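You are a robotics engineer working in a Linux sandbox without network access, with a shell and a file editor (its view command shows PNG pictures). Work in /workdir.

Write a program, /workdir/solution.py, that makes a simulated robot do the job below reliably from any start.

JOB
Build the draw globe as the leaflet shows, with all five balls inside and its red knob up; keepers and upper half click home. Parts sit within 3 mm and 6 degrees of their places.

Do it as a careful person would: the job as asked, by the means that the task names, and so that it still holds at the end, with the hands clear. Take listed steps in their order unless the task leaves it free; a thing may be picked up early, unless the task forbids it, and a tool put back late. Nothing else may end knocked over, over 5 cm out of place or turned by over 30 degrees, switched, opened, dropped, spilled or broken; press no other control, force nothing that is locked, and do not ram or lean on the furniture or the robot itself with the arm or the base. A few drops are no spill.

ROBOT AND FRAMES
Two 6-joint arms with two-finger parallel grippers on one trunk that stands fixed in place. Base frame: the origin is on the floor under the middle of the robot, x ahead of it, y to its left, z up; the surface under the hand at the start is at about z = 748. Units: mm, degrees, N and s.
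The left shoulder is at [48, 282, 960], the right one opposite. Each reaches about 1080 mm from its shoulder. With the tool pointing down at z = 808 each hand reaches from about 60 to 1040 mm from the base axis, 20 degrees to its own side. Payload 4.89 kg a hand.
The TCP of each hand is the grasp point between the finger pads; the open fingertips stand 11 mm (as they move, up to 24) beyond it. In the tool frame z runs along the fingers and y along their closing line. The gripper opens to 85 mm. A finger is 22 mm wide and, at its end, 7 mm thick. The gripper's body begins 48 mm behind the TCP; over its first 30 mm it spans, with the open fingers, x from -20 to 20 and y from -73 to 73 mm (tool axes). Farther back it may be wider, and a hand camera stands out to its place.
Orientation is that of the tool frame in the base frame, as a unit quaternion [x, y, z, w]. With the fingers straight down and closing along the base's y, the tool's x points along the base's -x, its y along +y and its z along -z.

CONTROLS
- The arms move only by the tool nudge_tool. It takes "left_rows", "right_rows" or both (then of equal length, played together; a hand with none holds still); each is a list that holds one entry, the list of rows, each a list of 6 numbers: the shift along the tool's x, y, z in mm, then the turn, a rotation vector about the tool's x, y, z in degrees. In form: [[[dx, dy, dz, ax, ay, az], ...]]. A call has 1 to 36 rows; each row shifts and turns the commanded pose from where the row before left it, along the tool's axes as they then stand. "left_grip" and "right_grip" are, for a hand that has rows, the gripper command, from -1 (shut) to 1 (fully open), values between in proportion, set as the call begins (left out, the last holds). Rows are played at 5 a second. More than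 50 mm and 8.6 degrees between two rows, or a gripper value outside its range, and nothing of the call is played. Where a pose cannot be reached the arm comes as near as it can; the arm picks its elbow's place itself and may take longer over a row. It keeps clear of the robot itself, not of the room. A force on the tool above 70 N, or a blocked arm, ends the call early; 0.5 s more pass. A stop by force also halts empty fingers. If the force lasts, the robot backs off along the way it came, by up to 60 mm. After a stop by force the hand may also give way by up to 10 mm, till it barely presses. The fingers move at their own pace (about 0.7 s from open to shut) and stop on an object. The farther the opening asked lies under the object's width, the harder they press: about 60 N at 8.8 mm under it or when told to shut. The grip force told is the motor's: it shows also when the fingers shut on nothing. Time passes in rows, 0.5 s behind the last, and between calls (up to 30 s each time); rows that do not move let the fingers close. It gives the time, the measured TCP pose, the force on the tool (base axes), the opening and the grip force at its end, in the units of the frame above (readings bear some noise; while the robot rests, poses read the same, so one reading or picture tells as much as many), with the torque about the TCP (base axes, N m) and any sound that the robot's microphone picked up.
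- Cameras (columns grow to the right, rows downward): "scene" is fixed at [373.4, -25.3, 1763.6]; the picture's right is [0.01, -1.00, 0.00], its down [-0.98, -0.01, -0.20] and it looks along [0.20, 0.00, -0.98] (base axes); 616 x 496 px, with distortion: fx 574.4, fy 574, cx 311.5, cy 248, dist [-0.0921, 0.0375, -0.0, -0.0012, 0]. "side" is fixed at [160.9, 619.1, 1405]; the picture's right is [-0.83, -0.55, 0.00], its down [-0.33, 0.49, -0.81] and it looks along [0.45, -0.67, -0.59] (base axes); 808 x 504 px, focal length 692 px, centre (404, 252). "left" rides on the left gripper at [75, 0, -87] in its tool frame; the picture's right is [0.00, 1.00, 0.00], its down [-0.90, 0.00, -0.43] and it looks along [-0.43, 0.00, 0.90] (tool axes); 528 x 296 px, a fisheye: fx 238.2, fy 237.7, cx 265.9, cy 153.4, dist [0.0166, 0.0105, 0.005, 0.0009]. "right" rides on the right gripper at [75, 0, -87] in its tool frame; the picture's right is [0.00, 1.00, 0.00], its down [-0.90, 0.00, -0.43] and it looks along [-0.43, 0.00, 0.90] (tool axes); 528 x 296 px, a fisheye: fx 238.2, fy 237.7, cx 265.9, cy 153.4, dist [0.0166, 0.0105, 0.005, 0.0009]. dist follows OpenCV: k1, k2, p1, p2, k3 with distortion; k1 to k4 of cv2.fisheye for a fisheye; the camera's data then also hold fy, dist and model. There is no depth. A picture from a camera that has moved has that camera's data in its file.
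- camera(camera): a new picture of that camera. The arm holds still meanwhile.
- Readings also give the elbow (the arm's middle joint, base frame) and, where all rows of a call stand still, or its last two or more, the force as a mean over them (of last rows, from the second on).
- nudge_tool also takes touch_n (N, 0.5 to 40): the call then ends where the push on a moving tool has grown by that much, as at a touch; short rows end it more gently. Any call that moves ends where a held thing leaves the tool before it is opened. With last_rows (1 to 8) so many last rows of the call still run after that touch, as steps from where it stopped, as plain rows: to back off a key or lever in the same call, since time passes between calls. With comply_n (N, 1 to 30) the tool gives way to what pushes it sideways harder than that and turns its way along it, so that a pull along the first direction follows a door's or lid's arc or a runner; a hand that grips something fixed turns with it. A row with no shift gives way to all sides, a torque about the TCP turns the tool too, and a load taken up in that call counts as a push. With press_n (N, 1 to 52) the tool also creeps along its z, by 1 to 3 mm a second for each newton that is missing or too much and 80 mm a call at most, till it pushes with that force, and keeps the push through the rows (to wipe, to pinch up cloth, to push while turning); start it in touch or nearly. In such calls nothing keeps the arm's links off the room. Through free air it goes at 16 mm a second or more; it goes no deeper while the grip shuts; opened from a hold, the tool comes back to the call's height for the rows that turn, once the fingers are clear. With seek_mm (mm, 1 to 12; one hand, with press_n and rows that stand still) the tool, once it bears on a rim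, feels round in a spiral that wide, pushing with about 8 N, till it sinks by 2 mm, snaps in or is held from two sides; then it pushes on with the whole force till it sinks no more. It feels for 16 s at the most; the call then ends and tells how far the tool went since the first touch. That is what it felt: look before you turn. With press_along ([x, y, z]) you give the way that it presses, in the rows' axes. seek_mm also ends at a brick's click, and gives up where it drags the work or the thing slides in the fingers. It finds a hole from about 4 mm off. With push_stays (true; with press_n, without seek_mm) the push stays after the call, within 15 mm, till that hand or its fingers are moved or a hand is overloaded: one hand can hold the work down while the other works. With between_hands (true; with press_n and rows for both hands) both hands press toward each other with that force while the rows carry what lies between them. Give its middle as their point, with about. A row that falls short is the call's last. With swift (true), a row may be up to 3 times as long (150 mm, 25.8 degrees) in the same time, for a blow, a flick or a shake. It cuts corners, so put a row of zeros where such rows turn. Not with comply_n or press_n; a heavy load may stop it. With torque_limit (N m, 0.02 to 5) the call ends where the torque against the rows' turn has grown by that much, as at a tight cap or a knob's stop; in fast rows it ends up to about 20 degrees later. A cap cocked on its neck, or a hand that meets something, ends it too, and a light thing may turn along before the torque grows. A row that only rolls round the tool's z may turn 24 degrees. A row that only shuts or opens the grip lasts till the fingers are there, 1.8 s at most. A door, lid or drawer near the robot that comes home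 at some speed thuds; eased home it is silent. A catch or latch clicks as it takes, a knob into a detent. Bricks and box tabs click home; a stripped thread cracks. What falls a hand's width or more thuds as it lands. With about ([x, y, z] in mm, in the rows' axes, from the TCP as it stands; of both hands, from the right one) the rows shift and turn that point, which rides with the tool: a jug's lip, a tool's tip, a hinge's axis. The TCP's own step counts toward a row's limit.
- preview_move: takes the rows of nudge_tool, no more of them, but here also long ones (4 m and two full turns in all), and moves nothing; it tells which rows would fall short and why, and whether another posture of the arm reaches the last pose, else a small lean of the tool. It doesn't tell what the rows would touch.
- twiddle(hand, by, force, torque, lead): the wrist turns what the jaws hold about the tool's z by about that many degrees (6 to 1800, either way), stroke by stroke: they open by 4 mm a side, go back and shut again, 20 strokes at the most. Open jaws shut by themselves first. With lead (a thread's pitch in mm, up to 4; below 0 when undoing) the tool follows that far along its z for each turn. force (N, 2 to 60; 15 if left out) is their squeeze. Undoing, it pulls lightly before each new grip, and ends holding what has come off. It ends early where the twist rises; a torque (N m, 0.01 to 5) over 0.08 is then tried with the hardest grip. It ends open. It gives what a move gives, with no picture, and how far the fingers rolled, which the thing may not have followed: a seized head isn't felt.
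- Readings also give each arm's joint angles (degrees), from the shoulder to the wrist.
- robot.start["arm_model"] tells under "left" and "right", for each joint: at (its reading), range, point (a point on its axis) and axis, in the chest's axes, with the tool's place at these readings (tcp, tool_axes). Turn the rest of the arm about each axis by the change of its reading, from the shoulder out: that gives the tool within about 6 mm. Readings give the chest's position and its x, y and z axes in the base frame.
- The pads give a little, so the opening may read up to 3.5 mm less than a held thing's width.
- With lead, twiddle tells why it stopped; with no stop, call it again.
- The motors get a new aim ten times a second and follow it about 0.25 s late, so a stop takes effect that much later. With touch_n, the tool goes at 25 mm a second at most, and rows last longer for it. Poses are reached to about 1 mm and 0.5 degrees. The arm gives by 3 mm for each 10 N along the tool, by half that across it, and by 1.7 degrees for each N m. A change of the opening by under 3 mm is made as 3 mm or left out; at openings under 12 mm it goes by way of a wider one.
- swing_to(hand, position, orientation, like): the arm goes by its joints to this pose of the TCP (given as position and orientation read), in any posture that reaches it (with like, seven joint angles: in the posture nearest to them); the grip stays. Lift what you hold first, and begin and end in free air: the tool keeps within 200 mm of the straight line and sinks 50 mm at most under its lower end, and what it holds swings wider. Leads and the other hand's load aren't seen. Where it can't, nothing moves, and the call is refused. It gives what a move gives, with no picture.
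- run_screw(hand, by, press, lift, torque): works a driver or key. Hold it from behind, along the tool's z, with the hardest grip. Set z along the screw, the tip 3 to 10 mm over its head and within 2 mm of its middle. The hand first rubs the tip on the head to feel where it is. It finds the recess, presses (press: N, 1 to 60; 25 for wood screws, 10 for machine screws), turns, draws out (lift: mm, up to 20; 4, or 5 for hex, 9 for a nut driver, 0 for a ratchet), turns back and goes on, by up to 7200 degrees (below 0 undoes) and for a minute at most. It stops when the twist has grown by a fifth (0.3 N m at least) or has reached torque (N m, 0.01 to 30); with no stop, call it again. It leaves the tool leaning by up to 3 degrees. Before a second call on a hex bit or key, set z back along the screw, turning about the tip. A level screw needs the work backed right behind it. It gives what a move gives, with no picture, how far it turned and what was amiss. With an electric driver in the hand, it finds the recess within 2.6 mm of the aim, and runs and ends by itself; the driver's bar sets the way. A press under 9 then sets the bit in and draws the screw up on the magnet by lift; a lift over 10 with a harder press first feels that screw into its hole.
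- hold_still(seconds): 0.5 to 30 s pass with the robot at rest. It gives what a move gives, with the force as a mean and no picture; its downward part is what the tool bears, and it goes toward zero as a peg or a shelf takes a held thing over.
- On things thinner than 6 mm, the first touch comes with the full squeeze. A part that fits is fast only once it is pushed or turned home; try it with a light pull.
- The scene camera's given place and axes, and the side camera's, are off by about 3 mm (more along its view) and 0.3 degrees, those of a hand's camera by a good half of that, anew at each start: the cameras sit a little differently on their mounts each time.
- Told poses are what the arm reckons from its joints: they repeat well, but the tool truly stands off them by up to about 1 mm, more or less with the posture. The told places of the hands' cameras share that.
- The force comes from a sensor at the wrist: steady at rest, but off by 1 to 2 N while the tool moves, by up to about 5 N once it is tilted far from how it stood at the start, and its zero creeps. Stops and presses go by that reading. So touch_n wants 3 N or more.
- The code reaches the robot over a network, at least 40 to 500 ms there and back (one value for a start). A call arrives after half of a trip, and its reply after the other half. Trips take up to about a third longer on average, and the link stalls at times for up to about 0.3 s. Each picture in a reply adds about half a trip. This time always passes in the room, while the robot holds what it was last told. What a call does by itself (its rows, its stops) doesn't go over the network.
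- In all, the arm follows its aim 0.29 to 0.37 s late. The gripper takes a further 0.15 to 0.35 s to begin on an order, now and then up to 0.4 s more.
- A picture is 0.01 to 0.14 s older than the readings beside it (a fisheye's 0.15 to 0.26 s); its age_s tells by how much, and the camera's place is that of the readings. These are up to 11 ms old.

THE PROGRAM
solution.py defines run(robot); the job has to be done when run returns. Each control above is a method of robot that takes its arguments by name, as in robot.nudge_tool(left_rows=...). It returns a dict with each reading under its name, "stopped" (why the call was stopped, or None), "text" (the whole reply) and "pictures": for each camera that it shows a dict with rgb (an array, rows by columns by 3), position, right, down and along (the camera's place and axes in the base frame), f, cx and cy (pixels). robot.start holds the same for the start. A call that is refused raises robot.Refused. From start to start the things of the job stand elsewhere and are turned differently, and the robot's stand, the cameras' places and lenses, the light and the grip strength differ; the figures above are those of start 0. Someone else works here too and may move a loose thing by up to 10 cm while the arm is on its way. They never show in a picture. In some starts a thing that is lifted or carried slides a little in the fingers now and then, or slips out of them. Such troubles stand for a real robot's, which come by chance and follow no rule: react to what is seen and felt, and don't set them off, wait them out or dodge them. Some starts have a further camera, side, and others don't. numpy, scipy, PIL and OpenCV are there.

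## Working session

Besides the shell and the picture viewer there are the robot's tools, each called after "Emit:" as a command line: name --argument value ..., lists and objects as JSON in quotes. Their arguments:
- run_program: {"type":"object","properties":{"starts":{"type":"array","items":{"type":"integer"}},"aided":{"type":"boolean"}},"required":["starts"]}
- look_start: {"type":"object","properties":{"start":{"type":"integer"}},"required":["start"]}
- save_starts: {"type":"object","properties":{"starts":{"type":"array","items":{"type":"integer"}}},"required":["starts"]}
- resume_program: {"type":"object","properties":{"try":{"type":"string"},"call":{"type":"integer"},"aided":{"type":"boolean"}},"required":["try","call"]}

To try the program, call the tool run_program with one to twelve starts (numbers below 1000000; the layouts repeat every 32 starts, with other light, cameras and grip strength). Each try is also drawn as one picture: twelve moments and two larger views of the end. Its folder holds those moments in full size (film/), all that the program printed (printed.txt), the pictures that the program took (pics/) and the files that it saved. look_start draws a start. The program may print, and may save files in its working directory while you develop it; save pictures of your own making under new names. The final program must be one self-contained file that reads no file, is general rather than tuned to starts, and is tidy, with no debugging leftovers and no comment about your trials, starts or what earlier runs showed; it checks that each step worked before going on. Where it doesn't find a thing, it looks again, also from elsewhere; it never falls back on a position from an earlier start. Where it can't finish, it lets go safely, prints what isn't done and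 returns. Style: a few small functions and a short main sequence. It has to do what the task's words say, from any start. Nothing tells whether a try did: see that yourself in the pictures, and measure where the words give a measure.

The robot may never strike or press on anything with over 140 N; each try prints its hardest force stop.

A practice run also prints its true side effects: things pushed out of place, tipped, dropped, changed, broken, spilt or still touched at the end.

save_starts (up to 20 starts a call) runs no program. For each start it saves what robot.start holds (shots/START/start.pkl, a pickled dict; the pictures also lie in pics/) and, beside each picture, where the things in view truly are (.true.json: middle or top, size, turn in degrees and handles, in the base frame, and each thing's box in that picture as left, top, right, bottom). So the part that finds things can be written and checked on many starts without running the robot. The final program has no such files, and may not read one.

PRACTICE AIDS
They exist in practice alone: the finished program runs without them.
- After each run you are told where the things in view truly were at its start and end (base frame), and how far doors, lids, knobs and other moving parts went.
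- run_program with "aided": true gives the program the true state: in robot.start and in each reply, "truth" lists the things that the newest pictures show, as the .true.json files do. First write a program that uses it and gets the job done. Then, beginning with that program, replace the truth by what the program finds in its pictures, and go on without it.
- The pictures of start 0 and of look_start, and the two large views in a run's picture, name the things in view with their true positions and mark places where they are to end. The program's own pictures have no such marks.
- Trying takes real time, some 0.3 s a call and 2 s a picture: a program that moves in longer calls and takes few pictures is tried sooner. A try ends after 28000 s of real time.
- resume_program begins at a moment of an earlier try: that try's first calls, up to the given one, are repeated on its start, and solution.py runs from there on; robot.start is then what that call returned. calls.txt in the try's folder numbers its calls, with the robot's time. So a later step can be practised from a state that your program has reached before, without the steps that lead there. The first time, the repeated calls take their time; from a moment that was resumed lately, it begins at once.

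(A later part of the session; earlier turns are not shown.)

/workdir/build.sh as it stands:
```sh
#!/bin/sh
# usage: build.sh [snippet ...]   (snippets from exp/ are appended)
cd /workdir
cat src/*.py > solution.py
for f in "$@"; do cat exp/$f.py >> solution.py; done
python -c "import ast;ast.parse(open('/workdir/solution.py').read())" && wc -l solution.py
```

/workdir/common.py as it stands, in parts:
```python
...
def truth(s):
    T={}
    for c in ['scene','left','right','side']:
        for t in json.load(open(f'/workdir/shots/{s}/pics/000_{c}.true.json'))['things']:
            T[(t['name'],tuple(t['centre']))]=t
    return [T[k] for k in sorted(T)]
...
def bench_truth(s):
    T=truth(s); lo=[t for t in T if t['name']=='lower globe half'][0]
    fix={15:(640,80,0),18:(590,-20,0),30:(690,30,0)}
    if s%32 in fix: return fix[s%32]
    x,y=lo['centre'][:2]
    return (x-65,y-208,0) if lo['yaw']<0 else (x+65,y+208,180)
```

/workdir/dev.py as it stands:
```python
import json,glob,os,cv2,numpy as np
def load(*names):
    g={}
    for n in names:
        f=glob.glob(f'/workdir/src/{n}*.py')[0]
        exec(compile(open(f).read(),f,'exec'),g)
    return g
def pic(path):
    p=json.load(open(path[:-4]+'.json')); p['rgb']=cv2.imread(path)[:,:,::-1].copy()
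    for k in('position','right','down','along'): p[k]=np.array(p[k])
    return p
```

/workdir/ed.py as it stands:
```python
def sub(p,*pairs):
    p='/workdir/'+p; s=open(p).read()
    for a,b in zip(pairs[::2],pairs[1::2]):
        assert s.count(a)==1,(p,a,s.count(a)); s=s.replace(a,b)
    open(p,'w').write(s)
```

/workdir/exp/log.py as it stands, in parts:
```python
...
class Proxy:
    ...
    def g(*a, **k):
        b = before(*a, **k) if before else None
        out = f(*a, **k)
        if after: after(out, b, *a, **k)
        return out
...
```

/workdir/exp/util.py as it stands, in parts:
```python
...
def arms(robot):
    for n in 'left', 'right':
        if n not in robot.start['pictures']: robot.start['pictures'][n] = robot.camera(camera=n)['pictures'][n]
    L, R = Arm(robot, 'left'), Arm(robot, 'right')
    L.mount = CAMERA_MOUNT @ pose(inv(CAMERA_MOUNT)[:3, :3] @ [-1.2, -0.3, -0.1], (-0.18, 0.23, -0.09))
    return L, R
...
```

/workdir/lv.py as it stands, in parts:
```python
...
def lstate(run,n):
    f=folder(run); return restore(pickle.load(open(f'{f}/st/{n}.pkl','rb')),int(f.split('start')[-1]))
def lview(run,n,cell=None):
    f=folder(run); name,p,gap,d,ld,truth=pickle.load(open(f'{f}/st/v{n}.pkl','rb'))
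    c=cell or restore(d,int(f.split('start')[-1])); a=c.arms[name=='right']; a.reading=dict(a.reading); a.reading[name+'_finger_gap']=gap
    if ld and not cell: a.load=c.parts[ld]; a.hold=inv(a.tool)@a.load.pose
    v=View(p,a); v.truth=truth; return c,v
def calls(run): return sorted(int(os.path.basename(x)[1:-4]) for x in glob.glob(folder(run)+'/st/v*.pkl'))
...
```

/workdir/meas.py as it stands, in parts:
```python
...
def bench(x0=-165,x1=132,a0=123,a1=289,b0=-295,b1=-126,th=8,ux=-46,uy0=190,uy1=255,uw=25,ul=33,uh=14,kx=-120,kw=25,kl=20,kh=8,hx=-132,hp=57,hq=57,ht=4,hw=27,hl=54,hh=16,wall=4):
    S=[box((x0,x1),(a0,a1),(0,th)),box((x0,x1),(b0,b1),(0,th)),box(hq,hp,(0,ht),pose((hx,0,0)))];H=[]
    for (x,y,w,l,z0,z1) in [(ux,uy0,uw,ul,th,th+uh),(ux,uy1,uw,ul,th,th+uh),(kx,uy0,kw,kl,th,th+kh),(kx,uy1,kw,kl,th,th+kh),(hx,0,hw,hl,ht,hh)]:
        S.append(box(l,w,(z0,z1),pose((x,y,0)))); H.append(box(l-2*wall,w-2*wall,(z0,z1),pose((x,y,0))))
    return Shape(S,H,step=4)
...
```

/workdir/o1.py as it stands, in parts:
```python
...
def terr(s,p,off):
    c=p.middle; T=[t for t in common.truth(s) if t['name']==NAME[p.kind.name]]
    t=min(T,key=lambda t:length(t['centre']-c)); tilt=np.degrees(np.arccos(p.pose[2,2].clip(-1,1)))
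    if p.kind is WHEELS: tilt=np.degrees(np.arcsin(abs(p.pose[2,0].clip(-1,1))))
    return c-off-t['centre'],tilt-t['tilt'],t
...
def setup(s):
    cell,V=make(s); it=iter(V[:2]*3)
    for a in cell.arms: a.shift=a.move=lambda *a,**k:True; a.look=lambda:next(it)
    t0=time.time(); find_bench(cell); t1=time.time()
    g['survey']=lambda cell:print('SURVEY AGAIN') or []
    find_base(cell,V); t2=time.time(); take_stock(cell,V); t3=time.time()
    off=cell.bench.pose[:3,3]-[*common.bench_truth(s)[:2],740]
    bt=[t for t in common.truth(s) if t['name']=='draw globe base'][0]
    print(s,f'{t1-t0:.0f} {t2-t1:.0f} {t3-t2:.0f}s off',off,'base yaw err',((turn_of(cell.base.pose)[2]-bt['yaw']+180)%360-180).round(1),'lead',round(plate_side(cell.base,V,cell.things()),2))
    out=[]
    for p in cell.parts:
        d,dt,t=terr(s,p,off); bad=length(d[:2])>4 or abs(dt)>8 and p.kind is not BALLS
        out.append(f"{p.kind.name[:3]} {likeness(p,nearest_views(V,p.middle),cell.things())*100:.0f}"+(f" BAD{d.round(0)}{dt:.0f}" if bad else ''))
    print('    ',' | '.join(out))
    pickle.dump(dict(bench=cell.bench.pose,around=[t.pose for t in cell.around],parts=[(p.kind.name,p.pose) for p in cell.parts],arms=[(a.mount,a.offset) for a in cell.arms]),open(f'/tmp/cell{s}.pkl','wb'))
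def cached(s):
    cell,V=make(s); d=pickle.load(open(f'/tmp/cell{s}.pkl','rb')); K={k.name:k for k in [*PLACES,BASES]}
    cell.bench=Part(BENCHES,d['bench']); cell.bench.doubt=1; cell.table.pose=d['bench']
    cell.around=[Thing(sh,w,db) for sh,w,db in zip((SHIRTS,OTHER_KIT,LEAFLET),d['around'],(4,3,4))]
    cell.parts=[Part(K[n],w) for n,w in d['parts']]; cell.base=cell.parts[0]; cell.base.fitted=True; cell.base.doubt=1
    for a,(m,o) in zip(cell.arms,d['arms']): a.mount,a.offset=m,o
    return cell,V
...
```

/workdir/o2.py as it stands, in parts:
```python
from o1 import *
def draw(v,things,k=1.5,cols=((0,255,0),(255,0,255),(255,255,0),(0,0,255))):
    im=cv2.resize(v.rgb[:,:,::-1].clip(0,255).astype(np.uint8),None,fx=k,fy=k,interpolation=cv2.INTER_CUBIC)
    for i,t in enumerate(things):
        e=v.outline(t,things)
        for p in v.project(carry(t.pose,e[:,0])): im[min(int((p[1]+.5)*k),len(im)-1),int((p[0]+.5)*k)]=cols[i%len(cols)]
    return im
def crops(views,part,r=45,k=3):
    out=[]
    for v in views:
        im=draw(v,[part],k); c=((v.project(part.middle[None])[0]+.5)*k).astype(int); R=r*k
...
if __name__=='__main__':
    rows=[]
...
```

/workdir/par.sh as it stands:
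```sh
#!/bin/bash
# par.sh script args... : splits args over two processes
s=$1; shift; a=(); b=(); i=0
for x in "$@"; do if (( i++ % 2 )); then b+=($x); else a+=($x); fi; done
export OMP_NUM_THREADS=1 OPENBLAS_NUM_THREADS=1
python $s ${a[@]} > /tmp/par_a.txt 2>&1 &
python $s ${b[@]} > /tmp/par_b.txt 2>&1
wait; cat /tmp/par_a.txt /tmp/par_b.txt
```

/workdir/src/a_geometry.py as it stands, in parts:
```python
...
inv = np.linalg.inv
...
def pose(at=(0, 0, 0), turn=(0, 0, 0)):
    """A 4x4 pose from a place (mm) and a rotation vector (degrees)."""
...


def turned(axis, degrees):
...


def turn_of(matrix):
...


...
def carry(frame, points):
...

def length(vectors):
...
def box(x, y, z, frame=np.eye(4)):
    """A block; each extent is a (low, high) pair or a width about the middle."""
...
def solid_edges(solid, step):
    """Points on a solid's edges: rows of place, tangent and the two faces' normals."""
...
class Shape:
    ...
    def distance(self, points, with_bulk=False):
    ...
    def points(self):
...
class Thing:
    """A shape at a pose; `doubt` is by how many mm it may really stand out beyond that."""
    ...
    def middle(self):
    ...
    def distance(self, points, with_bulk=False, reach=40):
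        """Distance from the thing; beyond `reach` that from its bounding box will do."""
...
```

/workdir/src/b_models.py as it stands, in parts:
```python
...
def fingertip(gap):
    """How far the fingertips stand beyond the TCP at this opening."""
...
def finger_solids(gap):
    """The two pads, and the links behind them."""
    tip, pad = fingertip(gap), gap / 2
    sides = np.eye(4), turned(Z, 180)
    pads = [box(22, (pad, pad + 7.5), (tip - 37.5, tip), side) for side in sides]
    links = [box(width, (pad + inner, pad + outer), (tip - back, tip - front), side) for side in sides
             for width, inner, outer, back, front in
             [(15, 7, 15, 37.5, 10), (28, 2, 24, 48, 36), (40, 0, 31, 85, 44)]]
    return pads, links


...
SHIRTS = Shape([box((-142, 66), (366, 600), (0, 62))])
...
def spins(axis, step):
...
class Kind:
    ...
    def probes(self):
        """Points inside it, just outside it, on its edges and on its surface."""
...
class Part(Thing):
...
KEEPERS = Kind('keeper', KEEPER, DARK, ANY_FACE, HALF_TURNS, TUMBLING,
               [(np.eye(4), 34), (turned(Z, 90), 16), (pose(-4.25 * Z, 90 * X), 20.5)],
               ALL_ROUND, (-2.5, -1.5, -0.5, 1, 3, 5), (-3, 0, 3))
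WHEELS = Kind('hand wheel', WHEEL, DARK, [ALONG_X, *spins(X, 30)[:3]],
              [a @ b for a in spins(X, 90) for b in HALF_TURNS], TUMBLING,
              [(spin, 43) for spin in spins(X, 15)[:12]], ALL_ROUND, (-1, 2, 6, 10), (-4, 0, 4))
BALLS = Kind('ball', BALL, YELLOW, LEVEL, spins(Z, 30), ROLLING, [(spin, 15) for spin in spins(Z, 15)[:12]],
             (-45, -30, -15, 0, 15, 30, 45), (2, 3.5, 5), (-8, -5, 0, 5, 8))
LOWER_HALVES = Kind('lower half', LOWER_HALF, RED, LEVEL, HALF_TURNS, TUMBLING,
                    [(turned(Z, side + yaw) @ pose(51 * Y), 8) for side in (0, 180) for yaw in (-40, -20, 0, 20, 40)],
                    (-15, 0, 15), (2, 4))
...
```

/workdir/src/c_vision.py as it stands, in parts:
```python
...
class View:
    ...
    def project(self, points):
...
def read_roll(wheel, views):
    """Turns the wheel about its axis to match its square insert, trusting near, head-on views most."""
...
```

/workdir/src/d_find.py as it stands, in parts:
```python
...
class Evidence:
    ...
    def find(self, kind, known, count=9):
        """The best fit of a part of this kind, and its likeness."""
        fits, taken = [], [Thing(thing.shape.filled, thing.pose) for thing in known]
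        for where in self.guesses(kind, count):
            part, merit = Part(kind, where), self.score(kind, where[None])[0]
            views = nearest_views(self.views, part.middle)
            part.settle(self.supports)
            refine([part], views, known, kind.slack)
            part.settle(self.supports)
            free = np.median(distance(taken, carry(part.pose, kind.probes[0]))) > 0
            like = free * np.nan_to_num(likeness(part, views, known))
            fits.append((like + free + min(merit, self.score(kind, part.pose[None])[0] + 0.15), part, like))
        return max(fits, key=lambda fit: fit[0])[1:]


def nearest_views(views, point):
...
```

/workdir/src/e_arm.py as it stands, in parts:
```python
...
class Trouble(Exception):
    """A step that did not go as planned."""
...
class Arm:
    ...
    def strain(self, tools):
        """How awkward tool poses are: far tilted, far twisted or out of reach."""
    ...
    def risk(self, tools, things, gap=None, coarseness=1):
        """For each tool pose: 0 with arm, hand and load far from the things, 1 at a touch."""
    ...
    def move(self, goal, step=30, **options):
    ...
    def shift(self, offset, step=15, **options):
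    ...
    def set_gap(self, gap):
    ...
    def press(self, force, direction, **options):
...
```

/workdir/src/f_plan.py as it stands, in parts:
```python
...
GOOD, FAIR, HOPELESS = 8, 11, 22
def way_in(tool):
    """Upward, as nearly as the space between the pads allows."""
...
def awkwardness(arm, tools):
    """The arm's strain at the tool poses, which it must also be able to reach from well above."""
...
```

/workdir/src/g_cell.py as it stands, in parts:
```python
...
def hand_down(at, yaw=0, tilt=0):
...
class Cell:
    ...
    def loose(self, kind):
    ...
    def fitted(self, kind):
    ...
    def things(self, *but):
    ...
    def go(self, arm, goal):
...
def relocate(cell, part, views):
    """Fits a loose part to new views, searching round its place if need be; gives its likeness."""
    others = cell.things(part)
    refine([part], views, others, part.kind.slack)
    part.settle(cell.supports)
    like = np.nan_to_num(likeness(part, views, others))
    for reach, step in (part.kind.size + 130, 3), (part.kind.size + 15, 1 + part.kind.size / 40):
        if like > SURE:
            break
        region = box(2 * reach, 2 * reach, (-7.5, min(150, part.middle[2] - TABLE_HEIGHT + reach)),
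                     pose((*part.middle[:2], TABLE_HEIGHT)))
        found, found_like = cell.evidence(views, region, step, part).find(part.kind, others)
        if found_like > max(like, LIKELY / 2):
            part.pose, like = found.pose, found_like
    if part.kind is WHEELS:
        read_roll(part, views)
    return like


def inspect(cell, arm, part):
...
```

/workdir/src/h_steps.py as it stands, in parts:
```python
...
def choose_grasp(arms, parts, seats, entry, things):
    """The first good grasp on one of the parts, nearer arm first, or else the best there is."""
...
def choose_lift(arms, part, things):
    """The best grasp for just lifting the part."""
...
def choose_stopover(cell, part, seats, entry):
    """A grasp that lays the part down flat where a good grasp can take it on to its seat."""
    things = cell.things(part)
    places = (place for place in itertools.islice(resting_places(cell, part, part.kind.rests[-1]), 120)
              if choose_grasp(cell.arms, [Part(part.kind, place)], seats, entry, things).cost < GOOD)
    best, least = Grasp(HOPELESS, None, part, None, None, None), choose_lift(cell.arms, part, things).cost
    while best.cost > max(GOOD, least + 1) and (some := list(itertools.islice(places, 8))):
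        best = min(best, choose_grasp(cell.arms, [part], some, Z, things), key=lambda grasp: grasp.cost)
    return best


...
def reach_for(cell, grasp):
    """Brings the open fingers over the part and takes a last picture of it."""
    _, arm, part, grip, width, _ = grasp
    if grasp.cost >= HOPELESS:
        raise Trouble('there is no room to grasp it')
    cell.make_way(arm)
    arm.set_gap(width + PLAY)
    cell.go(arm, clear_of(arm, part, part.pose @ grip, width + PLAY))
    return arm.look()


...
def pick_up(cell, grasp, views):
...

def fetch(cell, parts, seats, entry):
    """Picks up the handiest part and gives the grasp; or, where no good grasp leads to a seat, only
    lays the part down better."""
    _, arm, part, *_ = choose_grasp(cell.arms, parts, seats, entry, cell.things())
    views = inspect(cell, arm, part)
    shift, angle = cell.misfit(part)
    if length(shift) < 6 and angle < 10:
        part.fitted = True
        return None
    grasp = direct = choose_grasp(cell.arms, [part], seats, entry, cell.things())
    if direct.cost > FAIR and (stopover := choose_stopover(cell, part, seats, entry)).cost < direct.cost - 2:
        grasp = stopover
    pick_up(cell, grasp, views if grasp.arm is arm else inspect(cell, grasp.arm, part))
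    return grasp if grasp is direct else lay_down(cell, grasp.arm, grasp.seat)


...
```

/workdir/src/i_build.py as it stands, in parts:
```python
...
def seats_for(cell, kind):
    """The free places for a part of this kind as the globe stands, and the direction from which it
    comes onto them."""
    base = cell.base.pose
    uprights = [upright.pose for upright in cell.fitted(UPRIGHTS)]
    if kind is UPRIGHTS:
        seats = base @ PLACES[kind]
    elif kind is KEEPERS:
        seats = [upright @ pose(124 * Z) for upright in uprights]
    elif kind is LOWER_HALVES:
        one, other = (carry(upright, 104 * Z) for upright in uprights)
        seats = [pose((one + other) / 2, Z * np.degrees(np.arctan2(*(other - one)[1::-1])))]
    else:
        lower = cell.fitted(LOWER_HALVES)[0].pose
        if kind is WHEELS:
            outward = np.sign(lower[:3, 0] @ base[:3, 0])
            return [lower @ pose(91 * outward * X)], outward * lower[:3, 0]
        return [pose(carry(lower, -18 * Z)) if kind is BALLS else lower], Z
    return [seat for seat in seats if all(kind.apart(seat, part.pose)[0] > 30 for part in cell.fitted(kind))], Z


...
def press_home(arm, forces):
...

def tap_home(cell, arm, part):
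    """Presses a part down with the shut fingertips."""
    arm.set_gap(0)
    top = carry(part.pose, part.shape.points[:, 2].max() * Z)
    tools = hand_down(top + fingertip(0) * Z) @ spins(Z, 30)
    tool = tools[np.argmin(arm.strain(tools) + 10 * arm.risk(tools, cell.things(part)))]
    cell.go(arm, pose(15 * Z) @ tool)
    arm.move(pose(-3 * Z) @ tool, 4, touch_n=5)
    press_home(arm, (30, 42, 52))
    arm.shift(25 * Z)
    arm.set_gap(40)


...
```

```bash
cat /tmp/bash_jobs.1000/f78d8fdb3bb0/stdout /tmp/bash_jobs.1000/f78d8fdb3bb0/stderr
```

```text
1   stopover keeper
1   stopover keeper
1 done 2725 116 193s
5   stopover keeper
5 done 2537 111 64s
9   stopover keeper
9   stopover keeper
9 done 2685 116 49s
15   stopover keeper
15   stopover keeper
15 done 2618 113 56s
17   stopover keeper
17   stopover ball
17 done 2554 113 159s
24   stopover keeper
24   stopover ball
24 TROUBLE there is no room to grasp it ['fit_one', 'fetch', 'pick', 'pick_up', 'reach_for']
24 done 2352 102 222s
018_start0:40   stopover ball
018_start0:40 done 2531 108 85s
3   stopover ball
3   stopover ball
3   stopover keeper
3 done 2889 121 119s
8   stopover keeper
8 done 2466 108 109s
14   stopover keeper
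14   stopover ball
14   stopover ball
14 done 2701 118 176s
16   stopover keeper
16   stopover keeper
16   stopover ball
16 done 2792 118 149s
21   stopover keeper
21 done 2315 108 49s
27   stopover keeper
27   stopover keeper
27 done 2630 113 114s
118.pkl 143.pkl 170.pkl 195.pkl 204.pkl 225.pkl 245.pkl 265.pkl 283.pkl 291.pkl 332.pkl 338.pkl 344.pkl 350.pkl 40.pkl 67.pkl 93.pkl t202.pkl t281.pkl t289.pkl t332.pkl t338.pkl t344.pkl t350.pkl t356.pkl 
```

```bash
cd /workdir; cat > p4.py <<'E'
from lv import *
cell=lstate('018_start0',265); lower=cell.fitted(LOWER_HALVES)[0].pose
tl=lambda T: np.degrees(np.arccos(-T[2,2].clip(-1,1)))
for p in cell.loose(BALLS):
    print((inv(cell.bench.pose)@p.pose)[:3,3], choose_lift(cell.arms,p,cell.things()).cost)
    for z in -18,-8,2:
        gr=choose_grasp(cell.arms,[p],[pose(carry(lower,z*Z))],Z,cell.things())
        print(z,round(gr.cost,1),gr.arm.name,gr.grip is not None and tl(p.pose@gr.grip))
E
python p4.py
```

```text
[  88.95 -315.97    7.5 ] 2.599852097137523
-18 15.2 right 29.99999999999998
-8 2.9 right 14.99999999999997
2 2.8 right 14.99999999999997
```

```bash
cd /workdir; python - <<'E'
from ed import sub
sub('src/i_build.py',"pose(carry(lower, -18 * Z))","pose(carry(lower, -6 * Z))",
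'''    arm.set_gap(0)
    top = carry(part.pose, part.shape.points[:, 2].max() * Z)
    tools = hand_down(top + fingertip(0) * Z) @ spins(Z, 30)
    tool = tools[np.argmin(arm.strain(tools) + 10 * arm.risk(tools, cell.things(part)))]
    cell.go(arm, pose(15 * Z) @ tool)
    arm.move(pose(-3 * Z) @ tool, 4, touch_n=5)
    press_home(arm, (30, 42, 52))
    arm.shift(25 * Z)
    arm.set_gap(40)
''','''    with fingertips_on(cell, arm, part):
        press_home(arm, (30, 42, 52))
''',
'''def tap_home(cell, arm, part):
    """Presses a part down with the shut fingertips."""
    with fingertips_on(cell, arm, part):
        press_home(arm, (30, 42, 52))


''','',
'''            tap_home(cell, arm, part)
''','''            with fingertips_on(cell, arm, part):
                press_home(arm, (30, 42, 52))
''')
sub('src/h_steps.py','''def fetch(cell, parts, seats, entry):
    """Picks up the handiest part and gives the grasp; or, where no good grasp leads to a seat, only
    lays the part down better."""
''','''@contextlib.contextmanager
def fingertips_on(cell, arm, part, aside=0):
    """Sets the shut fingertips on top of the part, and lifts them off again afterwards."""
    top = carry(part.pose, part.shape.points[:, 2].max() * Z) + aside
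    tools = hand_down(top + fingertip(0) * Z) @ spins(Z, 30)
    costs = arm.strain(tools) + 10 * arm.risk(tools, cell.things(part), 0)
    if costs.min() >= HOPELESS:
        raise Trouble('there is no room to touch it')
    arm.set_gap(0)
    cell.go(arm, pose(15 * Z) @ tools[np.argmin(costs)])
    arm.shift(-18 * Z, 2, touch_n=4)
    yield
    arm.shift(25 * Z)
    arm.set_gap(40)


def roll_free(cell, arm, part):
    """Rolls a hemmed-in ball a little way toward open ground."""
    things = cell.things(part)
    ring = np.array([(cell.bench.pose @ spin)[:3, 0] for spin in spins(Z, 15)])
    ways = np.vstack([way * ring for way in (3, 6, 9, 12)])
    ways = ways[distance(things, part.middle + ways + Z, True) > 7.5]
    around = part.middle + ways[:, None] + np.vstack([radius * ring for radius in (10, 15, 20)])
    if len(ways):
        way = ways[np.argmax(distance(things, around, True).clip(max=4).mean(1))]
        with fingertips_on(cell, arm, part, -way / 2):
            arm.press(5, -Z)
            arm.shift(2 * way, 2)
        part.pose = pose(way) @ part.pose


def fetch(cell, parts, seats, entry):
    """Picks up the handiest part and gives the grasp; or, where no good grasp leads to a seat, only
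    brings the part to a better place."""
''','''    pick_up(cell, grasp, views if''','''    if part.kind is BALLS and grasp.cost > DESPERATE:
        return roll_free(cell, arm, part)
    pick_up(cell, grasp, views if''',
"    while best.cost > max(GOOD, least + 1) and","    while min(best.cost, HOPELESS) > max(GOOD, least + 1) and")
sub('src/h_steps.py',"    while min(best.cost, HOPELESS) > max(GOOD, least + 1) and","    while best.cost > max(GOOD, least + 1) and","grasp.cost > DESPERATE","grasp.cost >= HOPELESS")
sub('src/b_models.py',"(-8, -5, 0, 5, 8))","(-8.5, -5, 0, 5, 8.5))")
sub('src/g_cell.py','''        read_roll(part, views)
''','''        read_roll(part, views)
    if part.kind is BALLS:
        part.pose = pose(part.middle, turn_of(cell.bench.pose))
''')
E
cat > p4.py <<'E'
from lv import *
cell,V=cached(24); tl=lambda T: np.degrees(np.arccos(-T[2,2].clip(-1,1)))
B=cell.bench.pose
p=min(cell.loose(BALLS),key=lambda p:length(carry(inv(B),p.middle)-(-130,0,11))); print(carry(inv(B),p.middle))
for x,y in (-140,0),(-133,0),(-132,0),(-130,0),(-130,1),(-130,1.7),(-128,-1.7):
    p.pose=B@pose((x,y,11.5)); t=time.time(); gr=choose_lift(cell.arms,p,cell.things()); print(x,y,round(gr.cost,1),gr.arm.name,gr.grip is not None and tl(p.pose@gr.grip),f'{time.time()-t:.1f}s')
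@contextlib.contextmanager
def fo(cell,arm,part,aside): print('aside',aside); yield
g['fingertips_on']=fo; a=cell.arms[0]; a.press=a.shift=lambda *a:None
for x,y in (-140,0),(-120,1.5),(-134,-1.5),(-130,1.7):
    p.pose=B@pose((x,y,11.5)); roll_free(cell,a,p); print(carry(inv(B),p.middle))
E
python p4.py
```

```text
[-119.78   -1.69   11.5 ]
-140 0 22 left False 2.3s
-133 0 22 left False 1.4s
-132 0 22 left False 1.1s
-130 0 22 left False 1.2s
-130 1 22 left False 1.1s
-130 1.7 22 left False 1.3s
-128 -1.7 22 left False 0.9s
aside [ 1.5 -0.   0. ]
[-143.    -0.    11.5]
aside [ 6.   -0.01  0.  ]
[-132.     1.5   11.5]
aside [ 5.79 -1.56  0.  ]
[-145.59    1.61   11.5 ]
aside [1.3  0.75 0.  ]
[-132.6    0.2   11.5]
```

```bash
cd /workdir; cat > p5.py <<'E'
from lv import *
ims=[]
for run,n in ('018_start5',236),('018_start21',208):
    n=min(calls(run),key=lambda c:abs(c-n)); cell,v=lview(run,n); k=4
    im=cv2.resize((255*(v.rgb[:,:,::-1].clip(0,255)/255)**.6).astype(np.uint8),None,fx=k,fy=k,interpolation=cv2.INTER_CUBIC)
    pads,links=finger_solids(v.arm.gap)
    for s in pads[:1]+links[:1]:
        for p in v.project(carry(v.tool,solid_edges(s,1.5)[:,0])): cv2.circle(im,tuple(((p+.5)*k).astype(int)),1,(0,255,0),-1)
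    ims.append(im[640:1180,450:1700])
cv2.imwrite('v/a.png',np.vstack(ims))
E
python p5.py
```

```text
(no output)
```

View /workdir/v/a.png

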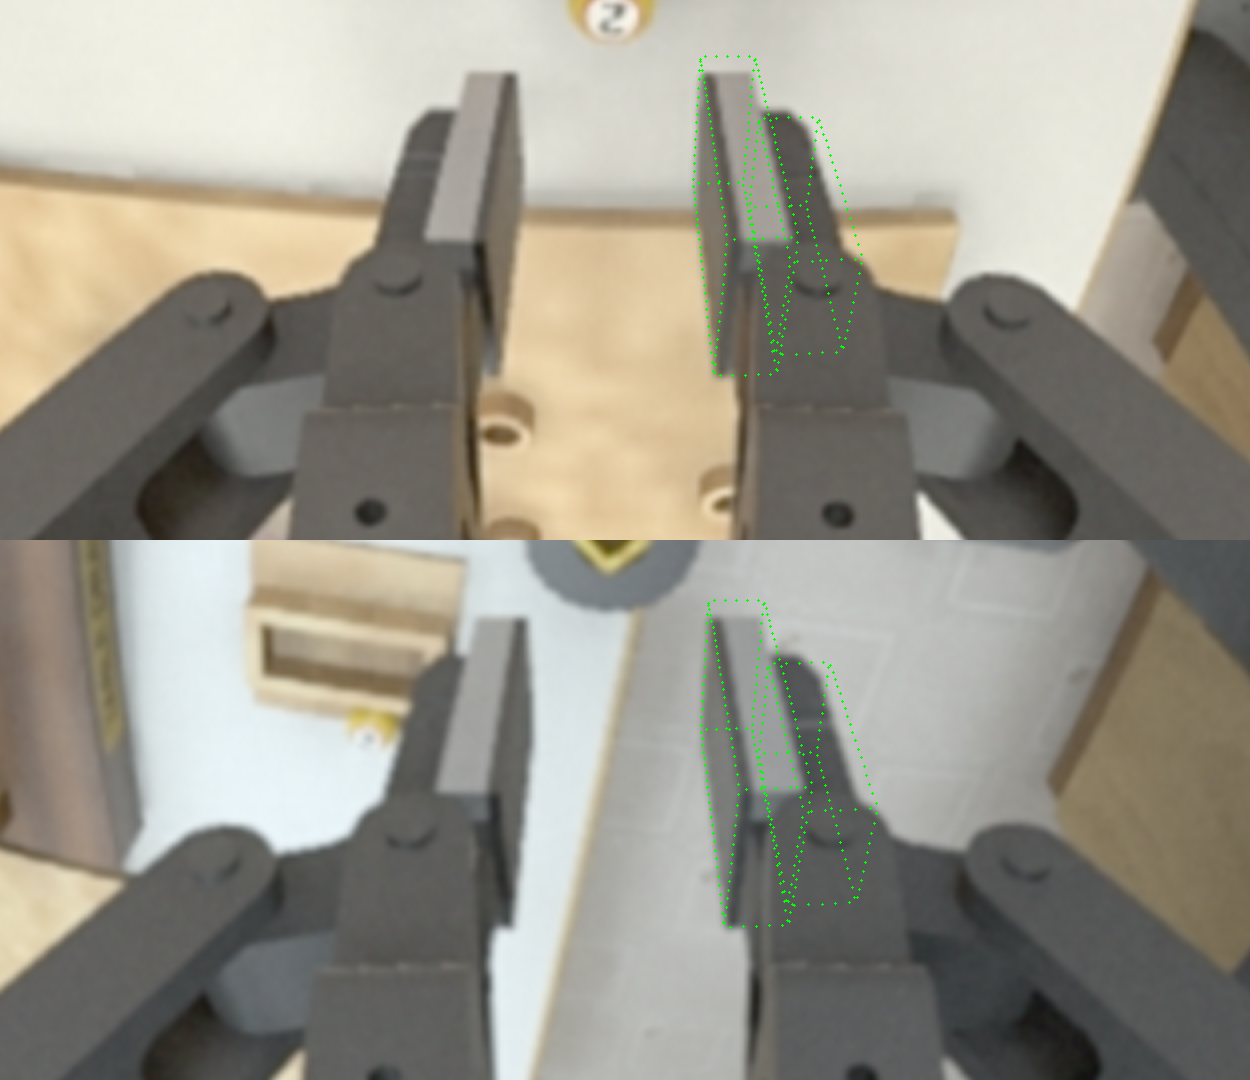

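```bash
cd /workdir; python - <<'E'
from ed import sub
sub('src/b_models.py','''    """The two pads, and the links behind them."""
    tip, pad = fingertip(gap), gap / 2
    sides = np.eye(4), turned(Z, 180)
    pads = [box(22, (pad, pad + 7.5), (tip - 37.5, tip), side) for side in sides]
    links = [box(width, (pad + inner, pad + outer), (tip - back, tip - front), side) for side in sides
             for width, inner, outer, back, front in
             [(15, 7, 15, 37.5, 10), (28, 2, 24, 48, 36), (40, 0, 31, 85, 44)]]
    return pads, links
''','''    """The two pads with their backs, and the links behind them."""
    tip, pad = fingertip(gap), gap / 2
    solids = [box(width, (pad + inner, pad + outer), (tip - back, tip - front), side)
              for width, inner, outer, back, front in
              [(22, 0, 7.5, 37.5, 0), (15, 7, 13.5, 37.5, 10), (28, 2, 24, 48, 36), (40, 0, 31, 85, 44)]
              for side in (np.eye(4), turned(Z, 180))]
    return solids[:4], solids[4:]
''')
sub('src/h_steps.py','''    around = part.middle + ways[:, None] + np.vstack([radius * ring for radius in (10, 15, 20)])
    if len(ways):
        way = ways[np.argmax(distance(things, around, True).clip(max=4).mean(1))]
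''','''    rays = part.middle + ways[:, None, None] + np.arange(6, 25, 2)[:, None, None] * ring
    if len(ways):
        room = np.minimum.accumulate(distance(things, rays, True), 1).clip(0, 4)
        way = ways[np.argmax(room.mean((1, 2)))]
''')
E
python p4.py
```

```text
[-119.78   -1.69   11.5 ]
-140 0 22 left False 3.0s
-133 0 22 left False 2.0s
-132 0 22 left False 1.7s
-130 0 22 left False 2.1s
-130 1 22 left False 2.0s
-130 1.7 22 left False 2.3s
-128 -1.7 22 left False 1.7s
aside [-2.9  -0.77 -0.  ]
[-134.2     1.55   11.5 ]
aside [ 6.   -0.01  0.  ]
[-132.     1.5   11.5]
aside [-0.  -1.5 -0. ]
[-134.     1.5   11.5]
aside [2.9  0.77 0.  ]
[-135.8     0.15   11.5 ]
```

```bash
cd /workdir; python - <<'E'
from ed import sub
sub('src/h_steps.py','''    rays = part.middle + ways[:, None, None] + np.arange(6, 25, 2)[:, None, None] * ring
    if len(ways):
        room = np.minimum.accumulate(distance(things, rays, True), 1).clip(0, 4)
        way = ways[np.argmax(room.mean((1, 2)))]
''','''    reaches = np.arange(7, 35)[:, None]
    if len(ways):
        rays = part.middle + ways[:, None, None] + reaches[..., None] * ring
        closeness = 1 / (reaches + 3 * distance(things, rays, True).clip(0))
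        way = ways[np.argmin((closeness.max(1) ** 3).sum(1))]
''')
E
cat >> p4.py <<'E'
p.pose=B@pose((-130,0,11.5)); grips,w,c=BALLS.grips; P=p.pose@grips
for a in cell.arms:
    aw=awkwardness(a,P); r=a.risk(P,[cell.bench],25); i=np.argsort(r)[:4]
    for j in i: print(a.name,round(r[j],2),round(aw[j],1),round(c[j],2),round(tl(P[j])),[(getattr(getattr(t,'kind',0),'name','-'),round(a.risk(P[j],[t],25)[0],2)) for t in cell.things(p) if a.risk(P[j],[t],25)[0]>.02], a.risk([pose(way_in(P[j])*k)@P[j] for k in (0,10,25,50)],cell.things(p),25))
E
python p4.py | tail -12
```

```text
aside [ 1.3  -0.75 -0.  ]
[-136.6   -0.    11.5]
aside [2.9  0.77 0.  ]
[-135.8     0.15   11.5 ]
left 0.26 0.7 0.47 45 [('bench', np.float64(0.26)), ('ball', np.float64(6.17))] [6.43 6.18 0.03 0.  ]
left 0.26 0.7 0.47 45 [('bench', np.float64(0.26)), ('ball', np.float64(6.17))] [6.43 6.18 0.03 0.  ]
left 0.26 0.7 0.47 45 [('bench', np.float64(0.26)), ('hand wheel', np.float64(0.08)), ('ball', np.float64(6.23))] [6.58 6.14 0.04 0.  ]
left 0.26 1.0 0.47 45 [('bench', np.float64(0.26)), ('hand wheel', np.float64(0.08)), ('ball', np.float64(6.23))] [6.58 6.14 0.04 0.  ]
right 0.26 inf 0.47 45 [('bench', np.float64(0.26)), ('ball', np.float64(6.17))] [6.43 6.18 0.03 0.  ]
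right 0.26 inf 0.47 45 [('bench', np.float64(0.26)), ('ball', np.float64(6.17))] [6.43 6.18 0.03 0.  ]
right 0.26 0.9 0.47 45 [('bench', np.float64(0.26)), ('hand wheel', np.float64(0.08)), ('ball', np.float64(6.23))] [6.58 6.14 0.04 0.  ]
right 0.26 0.7 0.47 45 [('bench', np.float64(0.26)), ('hand wheel', np.float64(0.08)), ('ball', np.float64(6.23))] [6.58 6.14 0.04 0.  ]
```

```bash
cd /workdir; python - <<'E'
from lv import *
cell,V=cached(24); B=cell.bench.pose
print([carry(inv(B),p.middle).round(1) for p in cell.loose(BALLS)+cell.loose(WHEELS)])
c=carry(B,np.array([-130,0,12.])); p=Part(BALLS,pose(c))
cv2.imwrite('v/a.png',crops(nearest_views(V,c),p,42,3))
for s in range(32):
    bx,by,yaw=common.bench_truth(s); T=inv(pose((bx,by,740),yaw*Z))
    L=[carry(T,np.array(t['centre'])).round() for t in common.truth(s) if t['name']=='number ball']
    n=[l for l in L if abs(l[0]+130)<45 and abs(l[1])<32]
    if n: print(s,n)
E
```

```text
[array([-119.8,   -1.7,   11.5]), array([-190.6,  -13.4,    7.5]), array([-136.4, -200.5,   16.1]), array([ -84.9, -190.5,   15.5]), array([-119.3,   -2.2,   19.7]), array([-99.6, -84.9,  21.6])]
9 [array([-134.,  -23.,   11.])]
19 [array([-123.,  -27.,   11.])]
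21 [array([-139.,   23.,   11.])]
24 [array([-120.,   -1.,   11.])]
```

View /workdir/v/a.png

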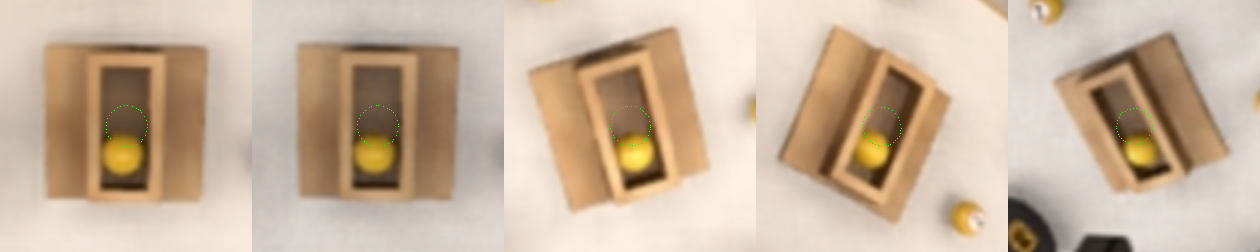

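```bash
cd /workdir; python - <<'E'
from ed import sub
sub('src/d_find.py',"free = np.median(distance(taken, carry(part.pose, kind.probes[0]))) > 0","free = np.mean(distance(taken, carry(part.pose, kind.probes[0])) < 0) < 0.15")
sub('o1.py',"bad=length(d[:2])>4 or","bad=length(d)>4 and p.kind in (BALLS,KEEPERS) or length(d[:2])>4 or")
E
./par.sh o1.py 24 1; sed -i '/^p.pose=B@pose((-130,0,11.5))/,$d' p4.py; python p4.py
```

```text
24 3 5 45s off [-1.39 -0.17 -0.  ] base yaw err -0.1 lead 0.99
     bas 142 | upp 113 | low 119 | upr 125 | upr 112 | han 120 | kee 113 | kee 96 | bal 124 | bal 111 | bal 105 | bal 105 | bal 100
1 3 5 43s off [-2.96 -0.94 -0.  ] base yaw err -0.0 lead 0.97
     bas 148 | upp 107 | low 112 | upr 110 | upr 55 BAD[ 1. -8. 11.]75 | han 123 | kee 96 | kee 54 BAD[-3.  2.  3.]83 | bal 91 | bal 92 | bal 84 | bal 91 | bal 79
[-119.75   -1.67   11.5 ]
-140 0 22 left False 5.0s
-133 0 11.1 left 44.999986251672375 2.5s
-132 0 6.5 left 44.999986251672375 0.8s
-130 0 6.1 left 44.999986251672375 0.7s
-130 1 7.0 left 44.999986251672375 0.9s
-130 1.7 7.9 left 44.999986251672375 1.0s
-128 -1.7 9.7 left 45.000013748328364 1.9s
aside [-4.5   0.01 -0.  ]
[-131.     0.    11.5]
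aside [2.9  0.77 0.  ]
[-125.8    -0.05   11.5 ]
aside [-2.9  -0.77 -0.  ]
[-128.2     0.05   11.5 ]
aside [-1.3   0.75  0.  ]
[-127.4    0.2   11.5]
```

```bash
cd /workdir; python - <<'E'
from ed import sub
sub('src/d_find.py',"[Thing(thing.shape.filled, thing.pose) for thing in known]","[Thing(thing.shape.filled, thing.pose) for thing in known if thing.shape is not SHIRTS]")
E
python o1.py 1; python - <<'E'
from lv import *
cell,V=cached(1); B=cell.bench.pose; rows=[]
for p,r,k in (cell.parts[4],84,1.5),(cell.parts[7],42,3):
    print(carry(inv(B),p.middle), terr(1,p,0)[2])
    out=[]
    for v in nearest_views(V,p.middle):
        im=draw(v,[p,cell.around[0]],k); c=((v.project(p.middle[None])[0]+.5)*k).astype(int); R=126
        out.append(np.pad(im,((R,R),(R,R),(0,0)))[c[1]:c[1]+2*R,c[0]:c[0]+2*R])
    rows.append(np.hstack(out))
cv2.imwrite('v/a.png',np.vstack(rows))
E
```

```text
1 3 5 41s off [-2.96 -0.94 -0.  ] base yaw err -0.0 lead 0.97
     bas 148 | upp 107 | low 112 | upr 110 | upr 106 | han 123 | kee 96 | kee 41 BAD[-0.  7.  3.]33 | bal 91 | bal 92 | bal 91 | bal 84 | bal 79
[-126.45  349.02   40.53] {'name': 'forked upright', 'centre': [514.0, 329.0, 780.0], 'size': [14.0, 34.0, 118.0], 'yaw': -92.0, 'tilt': 55, 'foot_top_z': [739.0, 820.0], 'box': [138, 244, 218, 275]}
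[-66.25 291.56  19.37] {'name': 'axle keeper', 'centre': [574.0, 265.0, 756.0], 'size': [16.0, 34.0, 21.0], 'yaw': 49.0, 'tilt': 90, 'foot_top_z': [748.0, 764.0], 'box': [218, 225, 240, 244]}
```

View /workdir/v/a.png

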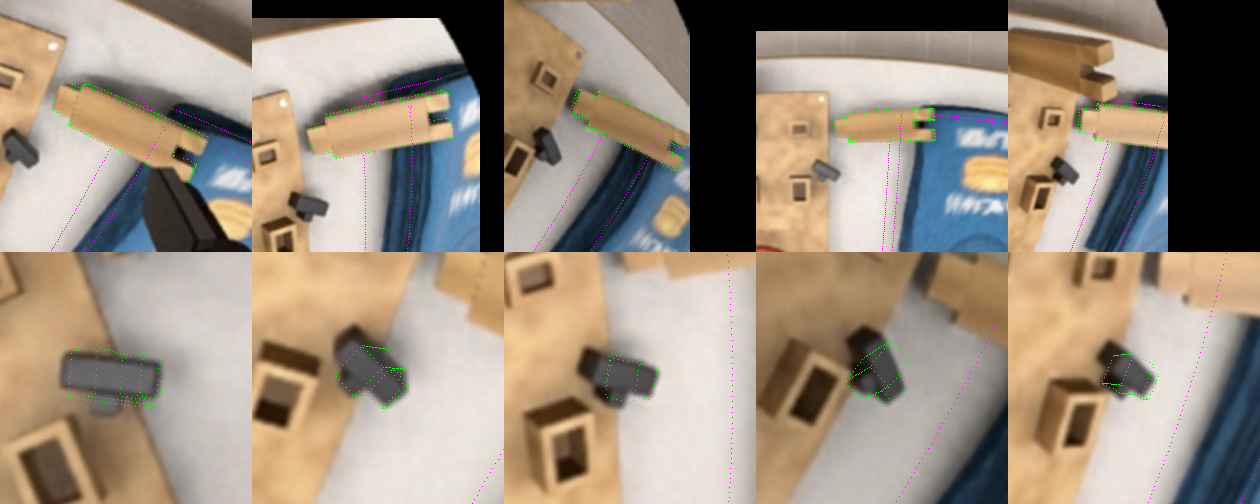

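```bash
cd /workdir; python o6.py 1 24; ./build.sh log
```

```text
1 TROUBLE there is no room to grasp it ['fit_one', 'fetch', 'pick', 'pick_up', 'reach_for']
1 done 841 43 59s
24   stopover keeper
24 done 2669 114 105s
1706 solution.py
```

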